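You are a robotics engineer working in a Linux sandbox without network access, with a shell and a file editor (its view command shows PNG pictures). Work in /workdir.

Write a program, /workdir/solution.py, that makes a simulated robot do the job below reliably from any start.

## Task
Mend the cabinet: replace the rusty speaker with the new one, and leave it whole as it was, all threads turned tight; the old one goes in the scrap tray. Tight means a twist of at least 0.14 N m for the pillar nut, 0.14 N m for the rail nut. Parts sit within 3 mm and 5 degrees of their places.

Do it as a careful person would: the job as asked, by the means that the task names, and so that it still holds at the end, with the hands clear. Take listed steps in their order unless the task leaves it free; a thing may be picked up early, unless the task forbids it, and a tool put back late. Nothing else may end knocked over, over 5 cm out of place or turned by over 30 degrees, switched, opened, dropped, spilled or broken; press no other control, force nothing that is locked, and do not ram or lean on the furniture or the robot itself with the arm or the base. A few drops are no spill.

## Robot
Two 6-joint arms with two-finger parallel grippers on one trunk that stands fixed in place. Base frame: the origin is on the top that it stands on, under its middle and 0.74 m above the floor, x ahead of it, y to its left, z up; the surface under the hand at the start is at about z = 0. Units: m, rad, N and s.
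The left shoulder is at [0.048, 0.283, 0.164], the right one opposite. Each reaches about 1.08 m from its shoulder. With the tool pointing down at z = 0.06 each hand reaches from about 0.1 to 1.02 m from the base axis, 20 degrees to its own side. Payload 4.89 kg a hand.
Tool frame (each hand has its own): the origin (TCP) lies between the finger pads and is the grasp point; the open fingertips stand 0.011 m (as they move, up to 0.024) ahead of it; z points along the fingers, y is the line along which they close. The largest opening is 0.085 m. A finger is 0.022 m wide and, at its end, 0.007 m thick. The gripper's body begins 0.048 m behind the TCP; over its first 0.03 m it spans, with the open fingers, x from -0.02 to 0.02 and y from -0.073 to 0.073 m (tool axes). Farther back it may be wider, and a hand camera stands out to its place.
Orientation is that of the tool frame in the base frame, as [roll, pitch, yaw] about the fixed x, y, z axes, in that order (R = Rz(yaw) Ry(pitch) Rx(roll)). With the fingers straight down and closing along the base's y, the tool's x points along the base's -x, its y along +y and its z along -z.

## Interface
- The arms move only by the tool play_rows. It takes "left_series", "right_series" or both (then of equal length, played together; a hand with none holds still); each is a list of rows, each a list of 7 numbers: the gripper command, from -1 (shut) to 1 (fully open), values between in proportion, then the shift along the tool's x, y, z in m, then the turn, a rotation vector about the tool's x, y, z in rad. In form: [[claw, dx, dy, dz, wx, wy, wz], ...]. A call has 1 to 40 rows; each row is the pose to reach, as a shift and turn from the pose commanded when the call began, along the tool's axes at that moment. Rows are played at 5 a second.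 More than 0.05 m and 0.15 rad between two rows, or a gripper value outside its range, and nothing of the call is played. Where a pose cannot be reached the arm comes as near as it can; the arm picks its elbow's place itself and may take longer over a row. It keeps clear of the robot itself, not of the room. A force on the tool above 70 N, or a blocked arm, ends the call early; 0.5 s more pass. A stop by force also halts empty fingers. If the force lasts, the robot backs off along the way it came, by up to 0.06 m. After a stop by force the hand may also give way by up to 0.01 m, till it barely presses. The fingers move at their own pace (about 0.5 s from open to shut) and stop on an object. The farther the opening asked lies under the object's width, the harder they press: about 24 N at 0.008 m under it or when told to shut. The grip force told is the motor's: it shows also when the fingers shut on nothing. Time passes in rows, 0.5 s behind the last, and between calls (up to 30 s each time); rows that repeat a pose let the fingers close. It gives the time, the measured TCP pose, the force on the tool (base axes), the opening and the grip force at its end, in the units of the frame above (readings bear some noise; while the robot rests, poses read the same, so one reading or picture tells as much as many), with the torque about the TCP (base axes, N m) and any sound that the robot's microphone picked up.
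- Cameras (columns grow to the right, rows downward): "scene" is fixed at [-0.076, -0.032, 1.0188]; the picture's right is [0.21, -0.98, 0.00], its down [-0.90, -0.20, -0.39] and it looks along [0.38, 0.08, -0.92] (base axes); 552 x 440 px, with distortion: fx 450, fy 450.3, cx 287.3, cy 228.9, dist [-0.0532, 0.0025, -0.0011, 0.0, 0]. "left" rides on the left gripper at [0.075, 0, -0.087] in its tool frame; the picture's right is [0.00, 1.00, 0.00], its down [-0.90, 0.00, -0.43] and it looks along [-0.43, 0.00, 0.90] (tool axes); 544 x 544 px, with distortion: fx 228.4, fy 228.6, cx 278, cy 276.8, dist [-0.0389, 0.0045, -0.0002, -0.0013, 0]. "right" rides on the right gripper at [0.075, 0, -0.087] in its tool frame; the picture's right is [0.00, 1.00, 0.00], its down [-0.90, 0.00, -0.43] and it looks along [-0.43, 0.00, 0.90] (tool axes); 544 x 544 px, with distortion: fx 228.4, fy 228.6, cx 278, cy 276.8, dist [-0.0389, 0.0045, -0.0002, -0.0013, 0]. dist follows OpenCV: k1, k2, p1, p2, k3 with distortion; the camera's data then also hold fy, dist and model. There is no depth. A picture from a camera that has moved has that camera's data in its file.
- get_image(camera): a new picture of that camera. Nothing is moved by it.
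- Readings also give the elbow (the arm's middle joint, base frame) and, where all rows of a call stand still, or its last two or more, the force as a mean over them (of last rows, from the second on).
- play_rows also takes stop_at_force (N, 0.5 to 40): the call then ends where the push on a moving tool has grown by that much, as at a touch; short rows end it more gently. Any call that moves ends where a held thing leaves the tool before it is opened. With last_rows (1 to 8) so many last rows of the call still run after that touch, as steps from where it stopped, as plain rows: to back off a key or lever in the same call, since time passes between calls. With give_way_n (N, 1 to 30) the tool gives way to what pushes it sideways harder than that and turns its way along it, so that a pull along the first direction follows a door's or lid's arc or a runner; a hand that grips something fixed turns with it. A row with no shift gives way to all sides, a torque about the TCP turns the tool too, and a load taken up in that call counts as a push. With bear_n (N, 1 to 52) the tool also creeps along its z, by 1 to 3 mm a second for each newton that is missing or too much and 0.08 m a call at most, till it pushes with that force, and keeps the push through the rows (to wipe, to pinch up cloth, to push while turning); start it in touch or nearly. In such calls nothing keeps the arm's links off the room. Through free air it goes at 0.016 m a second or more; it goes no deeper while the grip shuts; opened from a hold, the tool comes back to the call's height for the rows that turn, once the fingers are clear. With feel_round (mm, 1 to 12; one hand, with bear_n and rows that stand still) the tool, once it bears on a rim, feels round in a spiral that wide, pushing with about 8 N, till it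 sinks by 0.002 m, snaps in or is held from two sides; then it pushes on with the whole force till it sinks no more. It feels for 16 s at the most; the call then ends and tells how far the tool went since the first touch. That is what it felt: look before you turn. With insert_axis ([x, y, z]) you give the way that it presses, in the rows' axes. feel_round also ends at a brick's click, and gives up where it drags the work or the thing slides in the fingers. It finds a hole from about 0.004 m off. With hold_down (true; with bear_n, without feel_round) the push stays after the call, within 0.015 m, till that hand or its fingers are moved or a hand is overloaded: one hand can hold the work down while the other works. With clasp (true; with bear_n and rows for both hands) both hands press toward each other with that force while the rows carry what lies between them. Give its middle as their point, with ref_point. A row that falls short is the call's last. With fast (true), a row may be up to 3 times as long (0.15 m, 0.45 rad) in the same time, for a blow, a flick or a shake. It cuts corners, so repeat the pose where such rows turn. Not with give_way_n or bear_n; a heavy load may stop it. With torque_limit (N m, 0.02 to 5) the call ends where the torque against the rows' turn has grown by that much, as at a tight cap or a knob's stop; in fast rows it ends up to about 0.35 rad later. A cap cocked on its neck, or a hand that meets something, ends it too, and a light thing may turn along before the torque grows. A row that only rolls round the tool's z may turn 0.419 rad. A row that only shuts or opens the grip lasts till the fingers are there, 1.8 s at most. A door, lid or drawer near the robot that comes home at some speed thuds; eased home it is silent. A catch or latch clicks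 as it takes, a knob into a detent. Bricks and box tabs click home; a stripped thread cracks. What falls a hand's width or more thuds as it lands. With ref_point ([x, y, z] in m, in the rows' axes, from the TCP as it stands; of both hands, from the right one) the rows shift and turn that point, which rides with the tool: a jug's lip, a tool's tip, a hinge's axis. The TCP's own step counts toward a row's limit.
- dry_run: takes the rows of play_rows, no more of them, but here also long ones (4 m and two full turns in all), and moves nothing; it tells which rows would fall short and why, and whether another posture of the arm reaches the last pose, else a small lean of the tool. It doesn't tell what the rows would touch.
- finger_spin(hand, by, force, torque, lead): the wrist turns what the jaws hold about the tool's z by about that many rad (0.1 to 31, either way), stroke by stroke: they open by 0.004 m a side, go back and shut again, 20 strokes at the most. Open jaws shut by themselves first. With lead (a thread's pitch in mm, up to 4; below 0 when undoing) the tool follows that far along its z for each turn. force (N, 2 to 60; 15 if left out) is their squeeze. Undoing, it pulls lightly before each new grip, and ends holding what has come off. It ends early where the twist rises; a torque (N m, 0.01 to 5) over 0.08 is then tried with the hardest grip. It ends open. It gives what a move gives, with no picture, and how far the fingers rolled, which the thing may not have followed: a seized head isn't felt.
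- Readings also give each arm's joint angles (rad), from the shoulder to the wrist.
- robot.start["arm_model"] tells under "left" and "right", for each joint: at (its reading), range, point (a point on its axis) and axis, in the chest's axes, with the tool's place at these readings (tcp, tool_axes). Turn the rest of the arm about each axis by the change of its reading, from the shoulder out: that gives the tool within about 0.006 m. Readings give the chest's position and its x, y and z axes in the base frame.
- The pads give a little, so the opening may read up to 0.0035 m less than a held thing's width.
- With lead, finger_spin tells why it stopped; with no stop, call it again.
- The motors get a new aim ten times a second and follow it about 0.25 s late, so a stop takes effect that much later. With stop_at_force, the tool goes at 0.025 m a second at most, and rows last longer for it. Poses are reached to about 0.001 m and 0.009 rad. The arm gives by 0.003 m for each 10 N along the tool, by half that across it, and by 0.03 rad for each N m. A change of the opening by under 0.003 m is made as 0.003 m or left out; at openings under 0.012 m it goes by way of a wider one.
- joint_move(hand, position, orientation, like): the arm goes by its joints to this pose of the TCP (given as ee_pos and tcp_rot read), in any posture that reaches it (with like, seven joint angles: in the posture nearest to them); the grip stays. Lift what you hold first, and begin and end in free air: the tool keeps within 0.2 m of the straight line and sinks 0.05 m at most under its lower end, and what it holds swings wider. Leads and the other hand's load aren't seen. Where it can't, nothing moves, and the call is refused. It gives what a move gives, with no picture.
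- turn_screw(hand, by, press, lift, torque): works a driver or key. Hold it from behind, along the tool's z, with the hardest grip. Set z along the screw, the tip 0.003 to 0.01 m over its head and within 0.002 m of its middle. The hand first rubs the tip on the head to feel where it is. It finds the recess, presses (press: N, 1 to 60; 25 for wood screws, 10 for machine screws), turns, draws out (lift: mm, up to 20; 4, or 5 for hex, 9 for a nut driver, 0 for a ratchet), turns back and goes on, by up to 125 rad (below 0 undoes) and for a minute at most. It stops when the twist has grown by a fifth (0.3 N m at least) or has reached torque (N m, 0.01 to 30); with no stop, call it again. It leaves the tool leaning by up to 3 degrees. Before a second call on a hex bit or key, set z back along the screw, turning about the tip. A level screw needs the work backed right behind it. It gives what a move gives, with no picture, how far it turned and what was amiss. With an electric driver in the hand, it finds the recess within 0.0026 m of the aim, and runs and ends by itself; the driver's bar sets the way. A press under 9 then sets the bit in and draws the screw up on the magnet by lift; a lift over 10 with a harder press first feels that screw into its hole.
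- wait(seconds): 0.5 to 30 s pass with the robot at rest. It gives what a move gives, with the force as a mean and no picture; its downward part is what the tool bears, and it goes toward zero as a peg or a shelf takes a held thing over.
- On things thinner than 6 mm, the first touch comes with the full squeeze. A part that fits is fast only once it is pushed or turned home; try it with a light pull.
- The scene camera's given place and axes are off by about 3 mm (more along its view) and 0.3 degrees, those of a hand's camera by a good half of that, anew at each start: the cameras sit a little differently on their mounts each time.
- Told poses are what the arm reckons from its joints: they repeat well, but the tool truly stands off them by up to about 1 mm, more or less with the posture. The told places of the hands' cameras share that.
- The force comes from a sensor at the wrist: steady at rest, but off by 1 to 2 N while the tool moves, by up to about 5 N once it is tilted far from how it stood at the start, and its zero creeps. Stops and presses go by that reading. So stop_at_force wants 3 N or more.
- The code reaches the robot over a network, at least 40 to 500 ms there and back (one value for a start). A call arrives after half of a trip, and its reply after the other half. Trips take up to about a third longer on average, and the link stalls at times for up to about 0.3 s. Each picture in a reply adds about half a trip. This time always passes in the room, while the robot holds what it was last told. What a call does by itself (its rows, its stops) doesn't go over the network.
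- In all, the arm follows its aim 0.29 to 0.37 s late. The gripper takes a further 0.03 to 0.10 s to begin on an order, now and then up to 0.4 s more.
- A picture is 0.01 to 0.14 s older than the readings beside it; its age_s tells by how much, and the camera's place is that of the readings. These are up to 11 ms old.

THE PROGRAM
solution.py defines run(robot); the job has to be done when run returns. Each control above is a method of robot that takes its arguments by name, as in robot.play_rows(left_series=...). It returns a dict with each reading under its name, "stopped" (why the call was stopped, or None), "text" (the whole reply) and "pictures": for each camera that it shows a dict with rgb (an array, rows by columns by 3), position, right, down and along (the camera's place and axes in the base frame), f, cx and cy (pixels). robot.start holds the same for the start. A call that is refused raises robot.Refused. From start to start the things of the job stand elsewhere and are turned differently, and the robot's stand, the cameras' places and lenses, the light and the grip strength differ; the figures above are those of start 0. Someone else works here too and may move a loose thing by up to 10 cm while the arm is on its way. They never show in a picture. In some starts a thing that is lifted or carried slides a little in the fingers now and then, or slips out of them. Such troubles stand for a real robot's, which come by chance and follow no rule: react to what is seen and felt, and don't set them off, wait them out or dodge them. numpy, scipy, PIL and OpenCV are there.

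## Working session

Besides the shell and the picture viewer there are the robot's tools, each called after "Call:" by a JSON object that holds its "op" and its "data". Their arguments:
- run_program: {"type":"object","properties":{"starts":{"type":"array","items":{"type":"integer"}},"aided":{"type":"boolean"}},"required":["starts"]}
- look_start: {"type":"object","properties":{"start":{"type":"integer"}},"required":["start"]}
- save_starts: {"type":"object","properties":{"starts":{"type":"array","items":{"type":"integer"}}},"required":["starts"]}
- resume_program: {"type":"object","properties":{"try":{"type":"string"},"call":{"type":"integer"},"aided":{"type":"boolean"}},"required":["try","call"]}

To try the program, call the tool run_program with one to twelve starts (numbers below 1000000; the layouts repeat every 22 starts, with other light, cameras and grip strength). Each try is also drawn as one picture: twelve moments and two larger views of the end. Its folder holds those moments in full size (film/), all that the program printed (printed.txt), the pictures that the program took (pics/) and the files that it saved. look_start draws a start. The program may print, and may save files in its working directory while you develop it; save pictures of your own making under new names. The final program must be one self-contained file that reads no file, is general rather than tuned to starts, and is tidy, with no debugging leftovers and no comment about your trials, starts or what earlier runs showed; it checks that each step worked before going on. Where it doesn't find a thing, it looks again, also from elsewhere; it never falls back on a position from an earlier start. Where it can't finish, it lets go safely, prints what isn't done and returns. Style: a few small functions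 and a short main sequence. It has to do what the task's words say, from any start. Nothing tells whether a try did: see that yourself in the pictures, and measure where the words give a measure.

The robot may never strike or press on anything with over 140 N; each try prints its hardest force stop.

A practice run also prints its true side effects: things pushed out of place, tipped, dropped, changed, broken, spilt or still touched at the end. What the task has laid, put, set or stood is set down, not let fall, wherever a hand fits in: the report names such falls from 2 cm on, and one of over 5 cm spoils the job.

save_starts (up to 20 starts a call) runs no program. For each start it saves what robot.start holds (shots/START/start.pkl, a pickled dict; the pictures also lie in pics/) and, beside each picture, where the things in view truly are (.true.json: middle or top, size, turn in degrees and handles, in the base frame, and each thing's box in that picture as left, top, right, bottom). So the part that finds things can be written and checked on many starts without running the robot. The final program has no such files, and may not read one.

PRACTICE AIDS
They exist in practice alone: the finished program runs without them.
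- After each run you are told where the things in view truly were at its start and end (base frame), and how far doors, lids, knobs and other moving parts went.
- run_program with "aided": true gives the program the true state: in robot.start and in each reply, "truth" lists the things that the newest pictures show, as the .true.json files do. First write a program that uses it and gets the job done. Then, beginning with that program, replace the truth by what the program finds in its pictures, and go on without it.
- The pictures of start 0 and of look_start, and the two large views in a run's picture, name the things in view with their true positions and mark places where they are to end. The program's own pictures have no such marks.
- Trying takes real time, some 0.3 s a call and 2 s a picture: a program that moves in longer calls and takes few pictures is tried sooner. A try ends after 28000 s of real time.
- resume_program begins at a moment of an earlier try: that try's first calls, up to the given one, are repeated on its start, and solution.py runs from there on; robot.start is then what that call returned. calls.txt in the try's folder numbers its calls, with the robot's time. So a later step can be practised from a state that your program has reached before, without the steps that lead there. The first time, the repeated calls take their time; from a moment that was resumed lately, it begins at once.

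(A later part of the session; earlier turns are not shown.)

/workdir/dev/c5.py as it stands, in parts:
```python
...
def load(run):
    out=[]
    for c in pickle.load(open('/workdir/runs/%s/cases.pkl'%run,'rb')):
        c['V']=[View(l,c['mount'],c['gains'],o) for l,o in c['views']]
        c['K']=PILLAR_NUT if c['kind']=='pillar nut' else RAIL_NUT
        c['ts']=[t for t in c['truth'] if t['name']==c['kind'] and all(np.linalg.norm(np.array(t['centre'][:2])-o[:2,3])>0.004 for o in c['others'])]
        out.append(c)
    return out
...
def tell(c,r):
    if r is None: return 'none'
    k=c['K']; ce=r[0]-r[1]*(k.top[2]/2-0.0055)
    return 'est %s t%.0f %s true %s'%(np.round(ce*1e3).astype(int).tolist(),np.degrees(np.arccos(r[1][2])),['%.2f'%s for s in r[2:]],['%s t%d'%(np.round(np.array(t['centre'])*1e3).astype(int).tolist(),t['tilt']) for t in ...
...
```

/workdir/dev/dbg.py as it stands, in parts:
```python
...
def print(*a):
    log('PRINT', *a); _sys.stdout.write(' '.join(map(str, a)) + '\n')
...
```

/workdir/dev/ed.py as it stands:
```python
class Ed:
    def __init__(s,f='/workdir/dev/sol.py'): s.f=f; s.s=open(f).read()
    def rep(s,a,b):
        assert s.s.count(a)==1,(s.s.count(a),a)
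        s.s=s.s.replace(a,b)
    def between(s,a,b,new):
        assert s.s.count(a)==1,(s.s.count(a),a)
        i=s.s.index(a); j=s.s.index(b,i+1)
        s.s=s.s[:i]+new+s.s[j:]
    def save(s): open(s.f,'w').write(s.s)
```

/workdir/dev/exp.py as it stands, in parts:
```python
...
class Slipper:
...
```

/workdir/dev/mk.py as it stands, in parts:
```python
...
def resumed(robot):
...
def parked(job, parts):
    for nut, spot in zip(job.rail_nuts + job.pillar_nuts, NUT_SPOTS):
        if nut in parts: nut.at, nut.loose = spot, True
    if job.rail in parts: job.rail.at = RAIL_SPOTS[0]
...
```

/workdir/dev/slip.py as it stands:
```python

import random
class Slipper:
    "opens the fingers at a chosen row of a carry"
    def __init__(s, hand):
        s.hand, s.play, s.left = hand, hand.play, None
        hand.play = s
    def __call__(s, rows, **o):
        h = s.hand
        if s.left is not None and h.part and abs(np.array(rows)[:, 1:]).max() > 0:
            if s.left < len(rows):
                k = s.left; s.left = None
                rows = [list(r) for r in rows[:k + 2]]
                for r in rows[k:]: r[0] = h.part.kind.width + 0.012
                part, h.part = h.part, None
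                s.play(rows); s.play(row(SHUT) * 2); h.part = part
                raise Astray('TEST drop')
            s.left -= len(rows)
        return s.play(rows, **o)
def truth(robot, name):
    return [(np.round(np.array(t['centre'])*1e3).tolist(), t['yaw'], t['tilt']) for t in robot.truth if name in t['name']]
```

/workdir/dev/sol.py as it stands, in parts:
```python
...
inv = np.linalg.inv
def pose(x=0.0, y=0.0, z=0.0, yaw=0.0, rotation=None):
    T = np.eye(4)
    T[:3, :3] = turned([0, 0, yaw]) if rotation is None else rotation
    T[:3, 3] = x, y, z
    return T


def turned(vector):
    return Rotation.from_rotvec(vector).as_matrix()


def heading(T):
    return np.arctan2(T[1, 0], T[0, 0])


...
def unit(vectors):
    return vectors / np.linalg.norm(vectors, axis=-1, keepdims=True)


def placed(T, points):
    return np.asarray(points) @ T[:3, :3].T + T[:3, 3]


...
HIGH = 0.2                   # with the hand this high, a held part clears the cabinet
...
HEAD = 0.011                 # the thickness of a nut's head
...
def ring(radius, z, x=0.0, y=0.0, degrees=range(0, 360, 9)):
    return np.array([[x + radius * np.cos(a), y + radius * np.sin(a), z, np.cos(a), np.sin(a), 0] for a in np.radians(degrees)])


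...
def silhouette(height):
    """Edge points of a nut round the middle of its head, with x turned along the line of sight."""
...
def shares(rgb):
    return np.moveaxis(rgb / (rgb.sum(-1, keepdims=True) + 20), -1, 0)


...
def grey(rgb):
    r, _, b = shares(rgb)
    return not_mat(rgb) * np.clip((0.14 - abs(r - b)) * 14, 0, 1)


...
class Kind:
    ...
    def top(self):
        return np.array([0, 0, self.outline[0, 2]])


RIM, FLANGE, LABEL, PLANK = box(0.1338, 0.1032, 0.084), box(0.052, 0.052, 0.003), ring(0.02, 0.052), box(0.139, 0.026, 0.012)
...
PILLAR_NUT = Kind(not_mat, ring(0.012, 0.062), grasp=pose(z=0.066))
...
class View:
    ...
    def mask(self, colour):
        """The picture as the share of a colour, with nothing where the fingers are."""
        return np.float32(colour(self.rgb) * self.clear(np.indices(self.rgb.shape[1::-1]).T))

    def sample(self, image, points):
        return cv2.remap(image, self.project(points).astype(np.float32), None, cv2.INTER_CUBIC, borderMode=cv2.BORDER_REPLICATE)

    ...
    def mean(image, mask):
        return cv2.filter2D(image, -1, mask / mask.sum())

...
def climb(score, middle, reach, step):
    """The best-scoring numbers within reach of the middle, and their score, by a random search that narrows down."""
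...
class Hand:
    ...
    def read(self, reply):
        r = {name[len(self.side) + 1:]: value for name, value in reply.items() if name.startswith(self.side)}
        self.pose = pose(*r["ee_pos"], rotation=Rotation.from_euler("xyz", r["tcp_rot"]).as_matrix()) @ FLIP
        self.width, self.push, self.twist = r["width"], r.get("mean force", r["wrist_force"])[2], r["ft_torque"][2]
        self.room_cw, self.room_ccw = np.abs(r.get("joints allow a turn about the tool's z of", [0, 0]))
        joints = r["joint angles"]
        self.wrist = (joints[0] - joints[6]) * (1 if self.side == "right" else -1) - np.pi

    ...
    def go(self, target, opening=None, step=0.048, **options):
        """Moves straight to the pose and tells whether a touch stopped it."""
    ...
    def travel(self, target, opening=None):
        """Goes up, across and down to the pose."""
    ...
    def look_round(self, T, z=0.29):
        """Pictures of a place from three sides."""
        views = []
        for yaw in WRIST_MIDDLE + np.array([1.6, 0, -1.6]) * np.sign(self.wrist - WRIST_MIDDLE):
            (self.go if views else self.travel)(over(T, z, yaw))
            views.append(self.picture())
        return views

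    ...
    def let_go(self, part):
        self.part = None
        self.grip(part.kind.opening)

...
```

View /tmp/m.png

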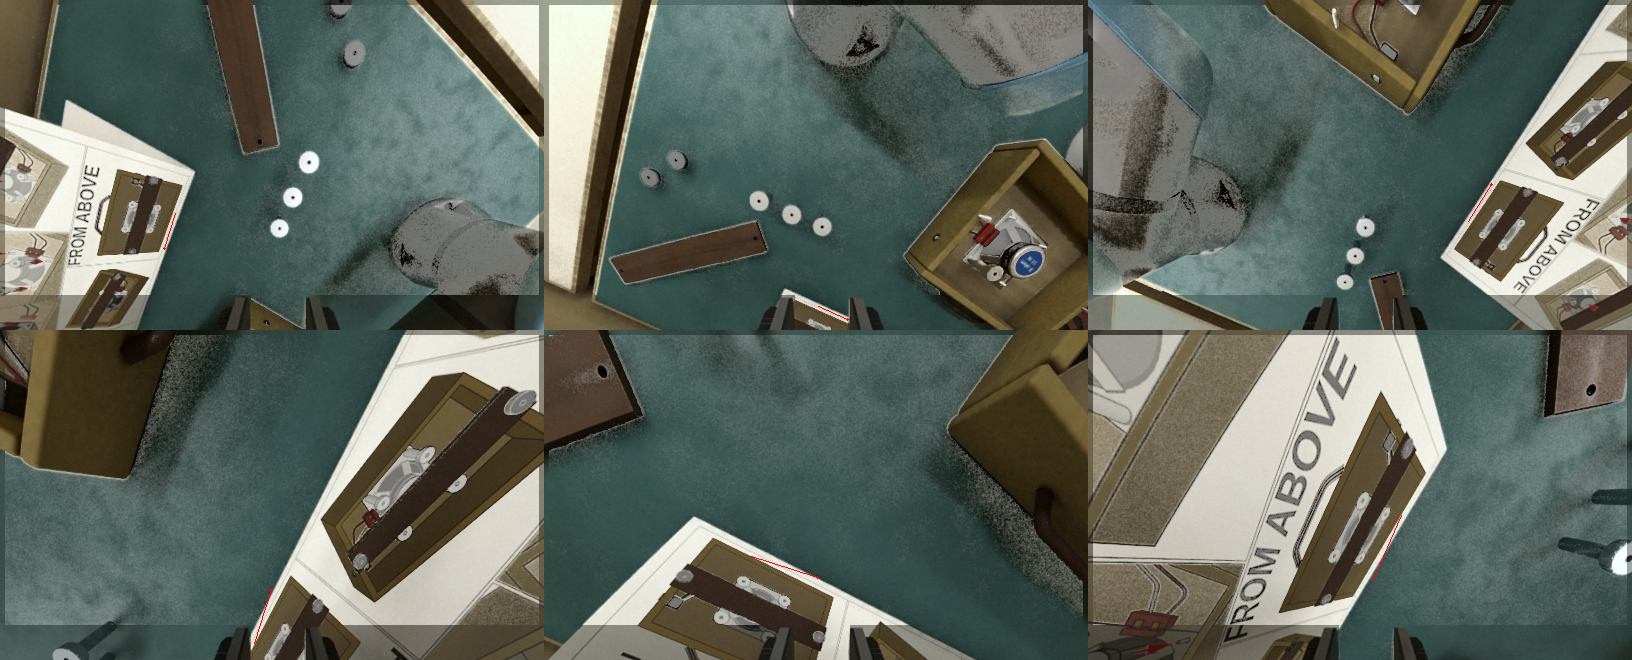

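```bash
cd /workdir && sed -n 388,396p runs/022_start40/log.txt | cut -c1-110; grep -n "fasten\.\|rise.go" runs/022_start79/log.txt | sed -n 1,200p | grep -A1 -B1 "fasten.look" | head -8 | cut -c1-120; cat > dev/collect.py <<'EOF'

import pickle
_cases = []
def collect(job, part, to, k, z=None, take=None):
    hand = job.hand
    name = part.name
    (take or job.pick_up)(part)
    try:
        if z:
            hand.travel(pose(*to[:2], z, to[2])); job.slip.left = 0; hand.go(pose(z=0.004) @ hand.aim)
        job.slip.left = k
        hand.travel(pose(*to[:2], HIGH, to[2]))
        job.slip.left = 0; hand.go(pose(z=0.004) @ hand.aim)
    except Astray:
        hand.let_go(part)
    near = pose(*hand.pose[:2, 3], 0, heading(hand.pose))
    others = [job.cabinet @ n.home if n.at is None else n.at for n in job.rail_nuts + job.pillar_nuts if n is not part] + job.extra
    def save(views, near, reach):
        _cases.append(dict(views=[(v.lens, v.opening) for v in views], kind=name, near=near, reach=reach, cabinet=job.cabinet, others=list(others), truth=hand.robot.truth, mount=hand.mount, gains=hand.gains))
        pickle.dump(_cases, open('cases.pkl', 'wb'))
    save(hand.look_round(near), near, 0.15)
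    ts = [t for t in hand.robot.truth if t['name'] == name and all(np.linalg.norm(np.array(t['centre'][:2]) - o[:2, 3]) > 0.004 for o in others)]
    print(len(_cases) - 1, name, 'from', np.round(hand.pose[:2, 3] * 1e3), [(t['centre'], t['tilt'], t['yaw']) for t in ts])
    if ts:
        c = ts[0]['centre']; near = pose(*c[:2])
        save(hand.look_round(near, max(c[2] + 0.12, 0.14)), near, 0.035)
        part.at = near
        if part.kind is PILLAR_NUT:
            job.extra += [pose(c[0] + 0.015 * np.cos(a), c[1] + 0.015 * np.sin(a)) for a in np.arange(0, 6.2, 0.9)] + [pose(c[0] + 0.027 * np.cos(a), c[1] + 0.027 * np.sin(a)) for a in np.arange(0, 6.2, 0.6)]
EOF
cat dev/slip.py dev/collect.py > dev/exp.py; cat >> dev/exp.py <<'EOF'
def _run(robot):
    job = resumed(robot); job.slip = Slipper(job.hand); job.extra = []
    parked(job, job.rail_nuts + job.pillar_nuts + [job.rail])
    p, r = job.pillar_nuts, job.rail_nuts
    c = lambda x, y, a=-1.6: (*placed(job.cabinet, [x, y, 0])[:2], a)
    collect(job, p[3], c(0, 0), 3)
    collect(job, p[2], c(0.042, 0.045), 0, 0.135)
    collect(job, p[1], c(-0.08, -0.01), 10)
    collect(job, r[0], c(0, 0), 4)
    collect(job, r[1], c(0.09, -0.03), 20)
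    collect(job, p[0], c(0, 0), 2)
EOF
python3 dev/mk.py runs/022_start40 dev/exp.py
```

```text
250 rise.go.play t663 [190.7,-12.5,113.3] q-1.61 F [0.7,-0.8,-0.5] T [0.09,0.11,-0.01] w75.2 g0   
251 fasten.look.picture LOOK new spea [191,-12,42] y-92 t0
    = settle (190.2 -12.5 16.2 | -0.00 -0.32 -92.06)
    = agree [0.79, 0.78, 0.77, 0.6]
    = stands_at True
252 rise.go.play t664 [190.1,-12.2,200.3] q-1.61 F [0.1,-0.7,0.3] T [0.08,0.01,-0.01] w75.2 g0   
253 travel.go.play t667 [330.5,-437.9,241.9] q-1.79 F [-0.1,-0.2,-0.2] T [0.02,0.0,0.01] w75.2 g0   
254 search.look.picture LOOK 
    = bore [329.3, -440.26, 62.0]
428:273 rise.go.play t765 [181.7,-21.3,112.7] q-1.48 F [0.6,0.4,0.1] T [-0.08,0.06,0.0] w75.2 g0   
429:274 fasten.look.picture LOOK 
433:275 rise.go.play t768 [182.5,-20.0,200.4] q-1.48 F [0.7,0.5,0.3] T [-0.07,0.09,0.02] w75.2 g0   
453:287 rise.go.play t786 [327.5,-439.1,199.4] q-1.80 F [0.5,-0.3,-0.2] T [0.01,0.07,-0.01] w22.9 g37   
480:303 fasten.look.picture LOOK pillar n [229,-55,55] y-84 t0
482:304 fasten.go.play t808 [230.5,-54.7,89.4] q-2.99 F [0.2,-0.1,0.3] T [-0.01,0.03,0.0] w31.9 g0   
--
527:341 rise.go.play t910 [321.6,-394.1,199.1] q-1.80 F [1.0,-0.6,-0.6] T [0.07,0.16,0.0] w22.0 g36   
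```

Call:
{"op": "resume_program", "data": {"try": "022_start40", "call": 251, "aided": true}}

```text
start 40: the program ran to its end; ended at 907 s after 171 calls; force stops 0; side effects: none; picture: runs/024_start40/film.png
truly, at the start (base frame, m): practice cabinet middle [0.204, -0.012, 0.054], turned -92.0 degrees; new speaker middle [0.072, 0.261, 0.026], turned -92.0 degrees; back rail middle [0.191, -0.012, 0.09], turned -92.0 degrees; pillar nut middle [0.151, 0.032, 0.05], turned -92.0 degrees; pillar nut middle [0.235, 0.029, 0.05], turned -92.0 degrees; pillar nut middle [0.148, -0.052, 0.05], turned -92.0 degrees; pillar nut middle [0.231, -0.055, 0.05], turned -92.0 degrees; rail nut middle [0.196, 0.117, 0.104], turned -92.0 degrees; rail nut middle [0.186, -0.14, 0.104], turned -92.0 degrees; rusty speaker middle [0.191, -0.012, 0.042], turned -92.0 degrees; scrap tray top [0.243, 0.25, 0.004], turned -90.0 degrees; leaflet middle [0.539, -0.083, 0.133], turned -87.0 degrees
truly, at the end (base frame, m): practice cabinet middle [0.203, -0.013, 0.054], turned -92.0 degrees; new speaker middle [0.191, -0.012, 0.042], turned -92.0 degrees; back rail middle [0.481, -0.476, 0.006], turned -46.0 degrees; pillar nut middle [0.231, -0.056, 0.055], turned -27.0 degrees; pillar nut middle [0.308, -0.305, 0.031], turned -87.0 degrees; pillar nut middle [0.231, -0.092, 0.047], turned -51.0 degrees; pillar nut middle [0.354, -0.427, 0.009], turned -99.0 degrees; rail nut middle [0.165, -0.108, 0.026], turned -40.0 degrees; rail nut middle [0.229, -0.493, 0.011], turned -142.0 degrees; rusty speaker middle [0.242, 0.249, 0.03], turned -90.0 degrees; leaflet middle [0.539, -0.083, 0.133], turned -87.0 degrees
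0 pillar nut from [ 275. -221.] [([0.308, -0.305, 0.031], 0, -87.0)]
2 pillar nut from [234. -54.] [([0.231, -0.056, 0.055], 0, -27.0)]
4 pillar nut from [209. -16.] [([0.231, -0.092, 0.047], 0, -51.0)]
6 rail nut from [ 318. -444.] [([0.229, -0.493, 0.011], 90, -142.0)]
8 rail nut from [160. -99.] [([0.165, -0.108, 0.026], 47, -40.0)]
10 pillar nut from [ 331. -439.] [([0.354, -0.427, 0.009], 84, -99.0)]
```

```bash
cd /workdir && cat > /tmp/e.py <<'EOF'
import sys; sys.path.insert(0,'/workdir/dev')
from ed import Ed
e=Ed()
e.between("def silhouette(","def shares(",'''def silhouette(height, sin, cos):
    """A nut's outline round the middle of its head, for each angle of sight to its axis: across, along and the normal."""
    def head(across):
        return HEAD / 2 * sin + cos * np.sqrt(0.0116 ** 2 - across ** 2)
    foot = (height - HEAD / 2) * sin
    arcs = ring(1, 0, degrees=(0, 30, 60, 90, 120, 150, 180, 210, 330))[:, :2]
    rows = [(0.0115 * x, np.copysign(head(0.0115 * x), y), x, y) for x, y in arcs]
    rows += [(0.0055 * x, -np.maximum(foot * share, head(0.0055)), x, 0) for x in (1, -1) for share in (0.4, 0.65, 0.9)]
    rows += [(0, -np.maximum(foot + 0.0055 * cos, head(0)), 0, -1)]
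    return np.transpose([np.broadcast_arrays(*row) for row in rows], (2, 0, 1))


''')
e.between("def grey(","@dataclass",'''def grey(rgb):
    r, g, b = shares(rgb)
    return np.clip((r - g) * 18 + 1.5, 0, 1) * np.clip((0.14 - abs(r - b)) * 14, 0, 1)


''')
e.between("def locate_nut(","def stands_at",'''def small_things(mask):
    """The mask without its large patches, such as the leaflet."""
    _, labels, stats, _ = cv2.connectedComponentsWithStats(np.uint8(mask > 0.7))
    large = (stats[:, cv2.CC_STAT_AREA] > 9000)[labels] & (labels > 0)
    return mask * (1 - cv2.dilate(np.uint8(large), np.ones((5, 5))))


def locate_nut(views, kind, near, reach, cabinet, others):
    """The middle of a fallen nut's head and the way its top points, or None. others are the poses of known look-alikes."""
    masks = [small_things(view.mask(grey)) for view in views]

    def lying(x):
        axis = unit(x[:, 3:])
        sin, cos = np.linalg.norm(axis[:, :2], axis=1), axis[:, 2]
        rest = np.maximum(0.011 * sin + HEAD / 2 * abs(cos), 0.0055 * sin + (kind.top[2] - HEAD / 2) * cos)
        raised = (abs(placed(inv(cabinet), x[:, :3])[:, :2]) < RIM[:, :2].max(0) + 0.005).all(1)
        return np.c_[x[:, :2], rest + raised * x[:, 2]], axis

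    def contrast(view, mask, head, axis):
        ray = unit(head - view.camera[:3, 3])
        across = unit(np.cross(ray, axis))
        along = np.cross(across, ray)
        edge = silhouette(kind.top[2], (along * axis).sum(1), abs(ray * axis).sum(1) * 0 + abs((ray * axis).sum(1)))
        plane = np.stack([across, along], 1)
        seen = [view.sample(mask, (edge[..., :2] + out * edge[..., 2:]) @ plane + head[:, None]) for out in (-0.0015, -0.004, 0.0015, 0.004)]
        return (seen[0] + seen[1] - seen[2] - seen[3]) / 2

    def score(x):
        head, axis = lying(x)
        taken = sum(np.linalg.norm(head[:, :2] - other[:2, 3], axis=1) < 0.014 for other in others)
        steps = np.mean([contrast(view, mask, head, axis) for view, mask in zip(views, masks)], 0)
        return steps.mean(1) - 0.3 * steps.std(1) - taken
    x, best = climb(score, np.r_[near[:2, 3], 0.056, 0, 0, 0], np.array([reach, reach, 0.04, 1, 1, 1]), np.repeat([0.008, 0.25], 3))
    return [v[0] for v in lying(x[None])] + [best]


''')
e.rep("abs(ray * axis).sum(1) * 0 + ","")
e.save()
EOF
python3 /tmp/e.py; cd dev; python3 c5.py 023_start40 0;  python3 c5.py 024_start40 0 2 4 6 8 10; cp /tmp/m.png /tmp/m0.png; python3 c5.py 024_start40 1 3 5 7 9 11
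```

```text
0 est [307, -303, 31] t6 ['0.71'] true ['[308, -305, 31] t0', '[231, -56, 50] t0'] 2.7s
0 est [311, -307, 31] t7 ['0.66'] true ['[308, -305, 31] t0'] 2.6s
2 est [229, -43, 63] t31 ['0.44'] true ['[231, -56, 55] t0'] 2.7s
4 est [224, -88, 91] t155 ['0.55'] true ['[231, -92, 47] t0'] 2.7s
6 est [230, -493, 11] t77 ['0.61'] true ['[229, -493, 11] t90'] 2.7s
8 est [161, -113, 29] t48 ['0.42'] true ['[165, -108, 26] t47'] 2.8s
10 est [353, -427, 10] t81 ['0.80'] true ['[354, -427, 9] t84'] 2.9s
1 est [317, -302, 31] t16 ['0.47'] true ['[308, -305, 31] t0'] 2.9s
3 est [229, -45, 61] t22 ['0.52'] true ['[231, -56, 55] t0'] 2.8s
5 est [227, -105, 70] t132 ['0.40'] true ['[231, -92, 47] t0'] 2.9s
7 est [229, -495, 12] t100 ['0.57'] true ['[229, -493, 11] t90'] 2.9s
9 est [173, -97, 109] t142 ['0.34'] true ['[165, -108, 26] t47'] 2.9s
11 est [353, -427, 12] t78 ['0.76'] true ['[354, -427, 9] t84'] 2.9s
```

View /tmp/m.png

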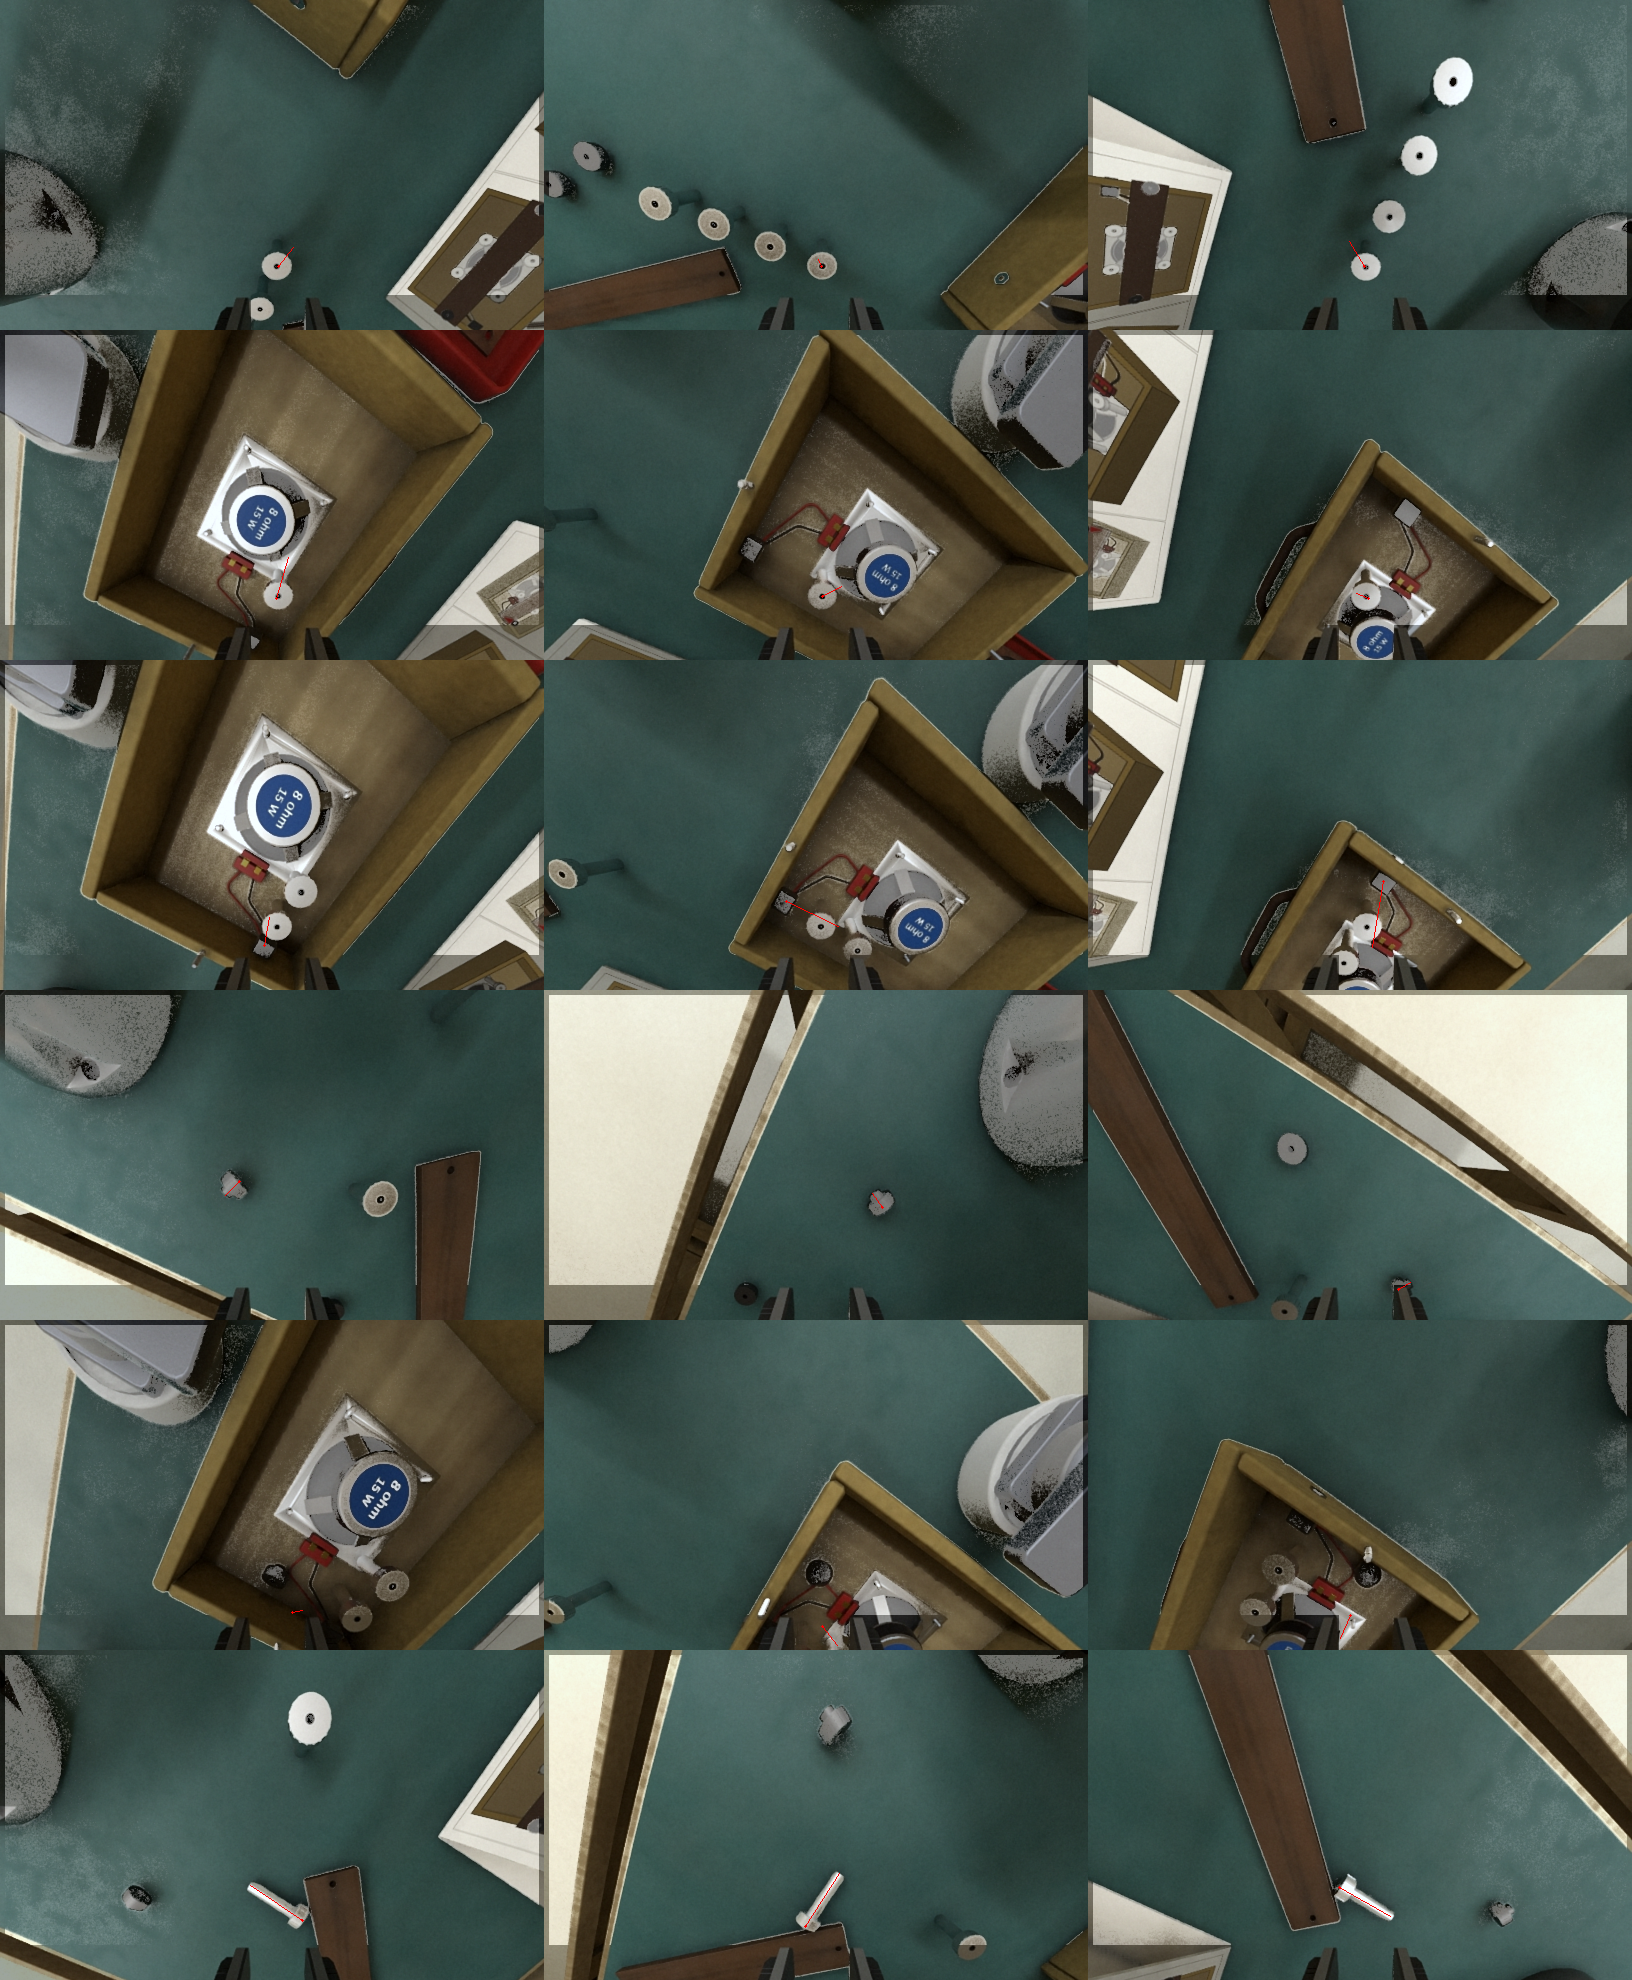

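```bash
cd /workdir && cat > /tmp/e.py <<'EOF'
import sys; sys.path.insert(0,'/workdir/dev')
from ed import Ed
e=Ed()
e.rep('''    opening: float = 0.032      # the jaws round it
''','''    opening: float = 0.032      # the jaws round it
    rests: np.ndarray = None    # the tilts at which a nut can lie on a flat surface
''')
e.rep("grasp=pose(z=0.027))","grasp=pose(z=0.027), rests=np.radians([0, 47, 90, 180]))")
e.rep("grasp=pose(z=0.066))","grasp=pose(z=0.066), rests=np.radians([0, 84]))")
e.between("    def lying(x):","    def contrast(",'''    def lying(x):
        inside = (abs(placed(inv(cabinet), x[:, :3])[:, :2]) < RIM[:, :2].max(0) + 0.005).all(1)
        tilt = np.where(inside & (x[:, 3] > 0.6), x[:, 3], kind.rests[abs(x[:, 3:4] - kind.rests).argmin(1)])
        sin, cos = np.sin(tilt), np.cos(tilt)
        z = np.maximum(0.011 * sin + HEAD / 2 * abs(cos), 0.0055 * sin + (kind.top[2] - HEAD / 2) * cos)
        return np.c_[x[:, :2], z + inside * x[:, 2]], np.c_[sin * np.cos(x[:, 4]), sin * np.sin(x[:, 4]), cos]

''')
e.between("    x, best = climb(score, np.r_[near[:2, 3], 0.056","def stands_at",'''    half = kind.rests[-1] / 2 + 0.15
    x, best = climb(score, np.r_[near[:2, 3], 0.056, half, 0], np.array([reach, reach, 0.04, half, 4]), np.array([0.008, 0.008, 0.008, 0.3, 0.3]))
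    return [v[0] for v in lying(x[None])] + [best]


''')
e.save()
EOF
python3 /tmp/e.py; cd dev; cat > c6.py <<'EOF'
from c5 import *
for run in sys.argv[1:]:
    cs=load(run)
    for i in range(0,len(cs)-1,2):
        if cs[i]['reach']<0.1 or cs[i+1]['reach']>0.1: continue
        r=go(cs[i]); print(run,i,'far ',tell(cs[i],r))
        c=dict(cs[i+1],V=cs[i]['V']+cs[i+1]['V'],near=pose(*r[0][:2]),reach=0.015)
        print('        both',tell(c,go(c)).split('true')[0],'close',tell(c,go(dict(c,V=cs[i+1]['V']))).split('true')[0])
        c=dict(cs[i],others=cs[i]['others']+[pose(*r[0][:2]+0.015*k*np.array([np.cos(a),np.sin(a)])) for a in np.arange(0,6.2,0.6) for k in (0.5,1.7,3)])
        print('        next best',tell(c,go(c)).split('true')[0])
EOF
python3 c6.py 024_start40
```

```text
024_start40 0 far  est [309, -305, 31] t0 ['0.56'] true ['[308, -305, 31] t0']
        both est [309, -305, 31] t0 ['0.44']  close est [310, -304, 31] t0 ['0.35'] 
        next best est [216, -69, 45] t43 ['0.40'] 
024_start40 2 far  est [228, -41, 65] t37 ['0.44'] true ['[231, -56, 55] t0']
        both est [230, -41, 64] t35 ['0.42']  close est [224, -43, 65] t35 ['0.46'] 
        next best est [199, 26, 31] t72 ['0.35'] 
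024_start40 4 far  est [235, -73, 73] t101 ['0.44'] true ['[231, -92, 47] t0']
        both est [236, -115, 50] t45 ['0.40']  close est [232, -112, 64] t40 ['0.39'] 
        next best est [206, 29, 25] t85 ['0.40'] 
024_start40 6 far  est [230, -493, 11] t90 ['0.60'] true ['[229, -493, 11] t90']
        both est [228, -494, 11] t90 ['0.52']  close est [228, -494, 11] t90 ['0.54'] 
        next best est [344, -435, 10] t47 ['0.27'] 
024_start40 8 far  est [161, -113, 29] t47 ['0.42'] true ['[165, -108, 26] t47']
        both est [162, -113, 30] t54 ['0.33']  close est [158, -109, 30] t67 ['0.33'] 
        next best est [153, 27, 27] t61 ['0.37'] 
024_start40 10 far  est [353, -427, 9] t84 ['0.79'] true ['[354, -427, 9] t84']
        both est [353, -428, 9] t84 ['0.75']  close est [354, -427, 9] t84 ['0.71'] 
        next best est [345, -428, 9] t84 ['0.23'] 
```

```bash
cd /workdir && cat > /tmp/e.py <<'EOF'
import sys; sys.path.insert(0,'/workdir/dev')
from ed import Ed
e=Ed()
e.rep('''        edge = silhouette(kind.top[2], (along * axis).sum(1), abs((ray * axis).sum(1)))
''','''        height = np.where(axis[:, 2] < 1, kind.top[2], HEAD)    # an upright stem mirrors what is round it
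        edge = silhouette(height, (along * axis).sum(1), abs((ray * axis).sum(1)))
''')
e.save()
EOF
python3 /tmp/e.py; cd dev; python3 c6.py 024_start40; cd ..; python3 - <<'EOF'
s=open('/workdir/dev/collect.py').read()
s=s.replace("""            hand.travel(pose(*to[:2], z, to[2])); job.slip.left = 0""","""            hand.travel(pose(*to[:2], z, to[2]) @ pose(rotation=turned([0, 0.25 if part.kind is PILLAR_NUT else 0.7, 0]))); job.slip.left = 0""")
open('/workdir/dev/collect.py','w').write(s)
EOF
cat dev/slip.py dev/collect.py > dev/exp.py; cat >> dev/exp.py <<'EOF'
def _run(robot):
    job = resumed(robot); job.slip = Slipper(job.hand); job.extra = []
    parked(job, job.rail_nuts + job.pillar_nuts + [job.rail])
    p, r = job.pillar_nuts, job.rail_nuts
    c = lambda x, y, a=-1.6: (*placed(job.cabinet, [x, y, 0])[:2], a)
    collect(job, p[3], c(0.04, 0.05, -1.6), 0, 0.14)
    collect(job, p[2], c(-0.04, -0.04, -3.5), 0, 0.14)
    collect(job, p[1], c(-0.06, 0.04, -1.0), 0, 0.17)
    collect(job, r[0], (0.27, -0.25, -1.6), 0, 0.2)
    collect(job, r[1], c(0.09, -0.04), 0, 0.2)
    collect(job, p[0], (0.3, -0.33, -3), 0, 0.2)
EOF
python3 dev/mk.py runs/022_start79 dev/exp.py
```

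```text
024_start40 0 far  est [309, -307, 31] t0 ['0.66'] true ['[308, -305, 31] t0']
        both est [309, -307, 31] t0 ['0.56']  close est [310, -304, 31] t0 ['0.50'] 
        next best est [217, -69, 46] t43 ['0.40'] 
024_start40 2 far  est [229, -40, 65] t39 ['0.44'] true ['[231, -56, 55] t0']
        both est [230, -55, 62] t0 ['0.41']  close est [230, -55, 62] t0 ['0.49'] 
        next best est [174, 26, 33] t101 ['0.35'] 
024_start40 4 far  est [230, -97, 47] t0 ['0.49'] true ['[231, -92, 47] t0']
        both est [230, -97, 47] t0 ['0.40']  close est [232, -112, 66] t38 ['0.37'] 
        next best est [206, 29, 25] t84 ['0.40'] 
024_start40 6 far  est [230, -493, 11] t90 ['0.60'] true ['[229, -493, 11] t90']
        both est [228, -494, 11] t90 ['0.52']  close est [228, -494, 11] t90 ['0.54'] 
        next best est [344, -435, 10] t47 ['0.27'] 
024_start40 8 far  est [161, -113, 29] t47 ['0.42'] true ['[165, -108, 26] t47']
        both est [162, -113, 30] t54 ['0.33']  close est [158, -109, 30] t67 ['0.33'] 
        next best est [153, 27, 27] t61 ['0.37'] 
024_start40 10 far  est [353, -427, 9] t84 ['0.79'] true ['[354, -427, 9] t84']
        both est [353, -428, 9] t84 ['0.75']  close est [354, -427, 9] t84 ['0.71'] 
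        next best est [354, -428, 9] t84 ['0.27'] 
```

Call:
{"op": "resume_program", "data": {"try": "022_start79", "call": 274, "aided": true}}

```text
start 79: the program crashed; ended at 986 s after 135 calls; force stops 0; side effects: cab nut is still touched; picture: runs/025_start79/film.png
truly, at the start (base frame, m): practice cabinet middle [0.197, -0.017, 0.054], turned -81.0 degrees; new speaker middle [0.064, 0.208, 0.026], turned -91.0 degrees; back rail middle [0.185, -0.019, 0.09], turned -81.0 degrees; pillar nut middle [0.137, 0.016, 0.05], turned -81.0 degrees; pillar nut middle [0.22, 0.029, 0.05], turned -81.0 degrees; pillar nut middle [0.15, -0.067, 0.05], turned -81.0 degrees; pillar nut middle [0.233, -0.054, 0.05], turned -81.0 degrees; rail nut middle [0.164, 0.108, 0.104], turned -81.0 degrees; rail nut middle [0.205, -0.146, 0.104], turned -81.0 degrees; rusty speaker middle [0.185, -0.019, 0.042], turned -81.0 degrees; scrap tray top [0.243, 0.25, 0.004], turned -90.0 degrees; leaflet middle [0.526, -0.059, 0.133], turned -80.0 degrees; scrap tray middle [0.243, 0.25, 0.014], turned -90.0 degrees
truly, at the end (base frame, m): practice cabinet middle [0.194, -0.018, 0.054], turned -81.0 degrees; new speaker middle [0.182, -0.02, 0.042], turned -82.0 degrees; back rail middle [0.481, -0.475, 0.006], turned -46.0 degrees; pillar nut middle [0.113, 0.039, 0.025], turned -7.0 degrees; pillar nut middle [0.255, -0.072, 0.025], turned 16.0 degrees; pillar nut middle [0.229, 0.03, 0.025], turned 35.0 degrees; pillar nut middle [0.328, -0.44, 0.031], turned -20.0 degrees; rail nut middle [0.27, -0.324, 0.183], turned -51.0 degrees; rail nut middle [0.35, -0.234, 0.011], turned -116.0 degrees; rusty speaker middle [0.243, 0.249,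 0.03], turned -90.0 degrees; scrap tray top [0.243, 0.25, 0.004], turned -90.0 degrees; leaflet middle [0.526, -0.059, 0.133], turned -80.0 degrees
0 pillar nut from [238. -51.] [([0.255, -0.072, 0.025], 84, 16.0)]
2 pillar nut from [138.  14.] [([0.113, 0.039, 0.025], 84, -7.0)]
4 pillar nut from [215.  47.] [([0.229, 0.03, 0.025], 85, 35.0)]
6 rail nut from [ 270. -249.] [([0.35, -0.234, 0.011], 90, -116.0)]
Traceback (most recent call last):
  File "solution.py", line 1071, in run
    _run(_Spy(robot))
    ~~~~^^^^^^^^^^^^^
  File "solution.py", line 1148, in _run
    collect(job, r[1], c(0.09, -0.04), 0, 0.2)
    ~~~~~~~^^^^^^^^^^^^^^^^^^^^^^^^^^^^^^^^^^^
  File "solution.py", line 1119, in collect
    hand.travel(pose(*to[:2], z, to[2]) @ pose(rotation=turned([0, 0.25 if part.kind is PILLAR_NUT else 0.7, 0]))); job.slip.left = 0; hand.go(pose(z=0.004) @ hand.aim)
    ~~~~~~~~~~~^^^^^^^^^^^^^^^^^^^^^^^^^^^^^^^^^^^^^^^^^^^^^^^^^^^^^^^^^^^^^^^^^^^^^^^^^^^^^^^^^^^^^^^^^^^^^^^^^^^
  File "solution.py", line 561, in travel
    self.go(above, opening)
    ~~~~~~~^^^^^^^^^^^^^^^^
  File "solution.py", line 546, in go
    raise Trouble("the hand did not get where it was sent")
<run_path>.Trouble: the hand did not get where it was sent
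```

```bash
cd /workdir/dev && python3 c6.py 025_start79; python3 c5.py 025_start79 1 3 5 7 >/dev/null; tail -5 ../runs/025_start79/log.txt | cut -c1-250
```

```text
025_start79 0 far  est [252, -72, 30] t94 ['0.46'] true ['[255, -72, 25] t84']
        both est [251, -72, 33] t96 ['0.26']  close est [252, -79, 108] t35 ['0.25'] 
        next best est [222, -1, 25] t84 ['0.39'] 
025_start79 2 far  est [192, 22, 27] t79 ['0.33'] true ['[113, 39, 25] t84']
        both est [129, 32, 29] t88 ['0.25']  close est [129, 32, 29] t88 ['0.30'] 
        next best est [118, 36, 43] t40 ['0.37'] 
025_start79 4 far  est [225, 28, 33] t68 ['0.42'] true ['[229, 30, 25] t85']
        both est [226, 28, 32] t90 ['0.26']  close est [225, 5, 43] t42 ['0.18'] 
        next best est [226, -61, 25] t84 ['0.30'] 
025_start79 6 far  est [350, -231, 11] t90 ['0.60'] true ['[350, -234, 11] t90']
        both est [350, -234, 11] t90 ['0.63']  close est [350, -234, 11] t90 ['0.70'] 
        next best est [214, -105, 102] t35 ['0.35'] 
    = bore [384.05, -559.83, 17.0]
    = refine (384.0 -559.8 0.0 | 0.00 0.00 -103.13)
133 go.play t982 [384.2,-560.2,51.6] q-1.80 F [1.3,-0.4,0.1] T [0.03,0.17,0.0] w24.0 g37 {'stop_at_force': 6}  
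134 go.play t984 [384.5,-559.9,200.1] q-1.79 F [0.8,-0.1,-0.2] T [-0.01,0.12,0.0] w24.0 g37   
135 go.play t986 [269.6,-329.8,199.4] q-1.66 F [0.3,-0.4,0.5] T [0.01,0.01,0.03] w22.0 g37   
```

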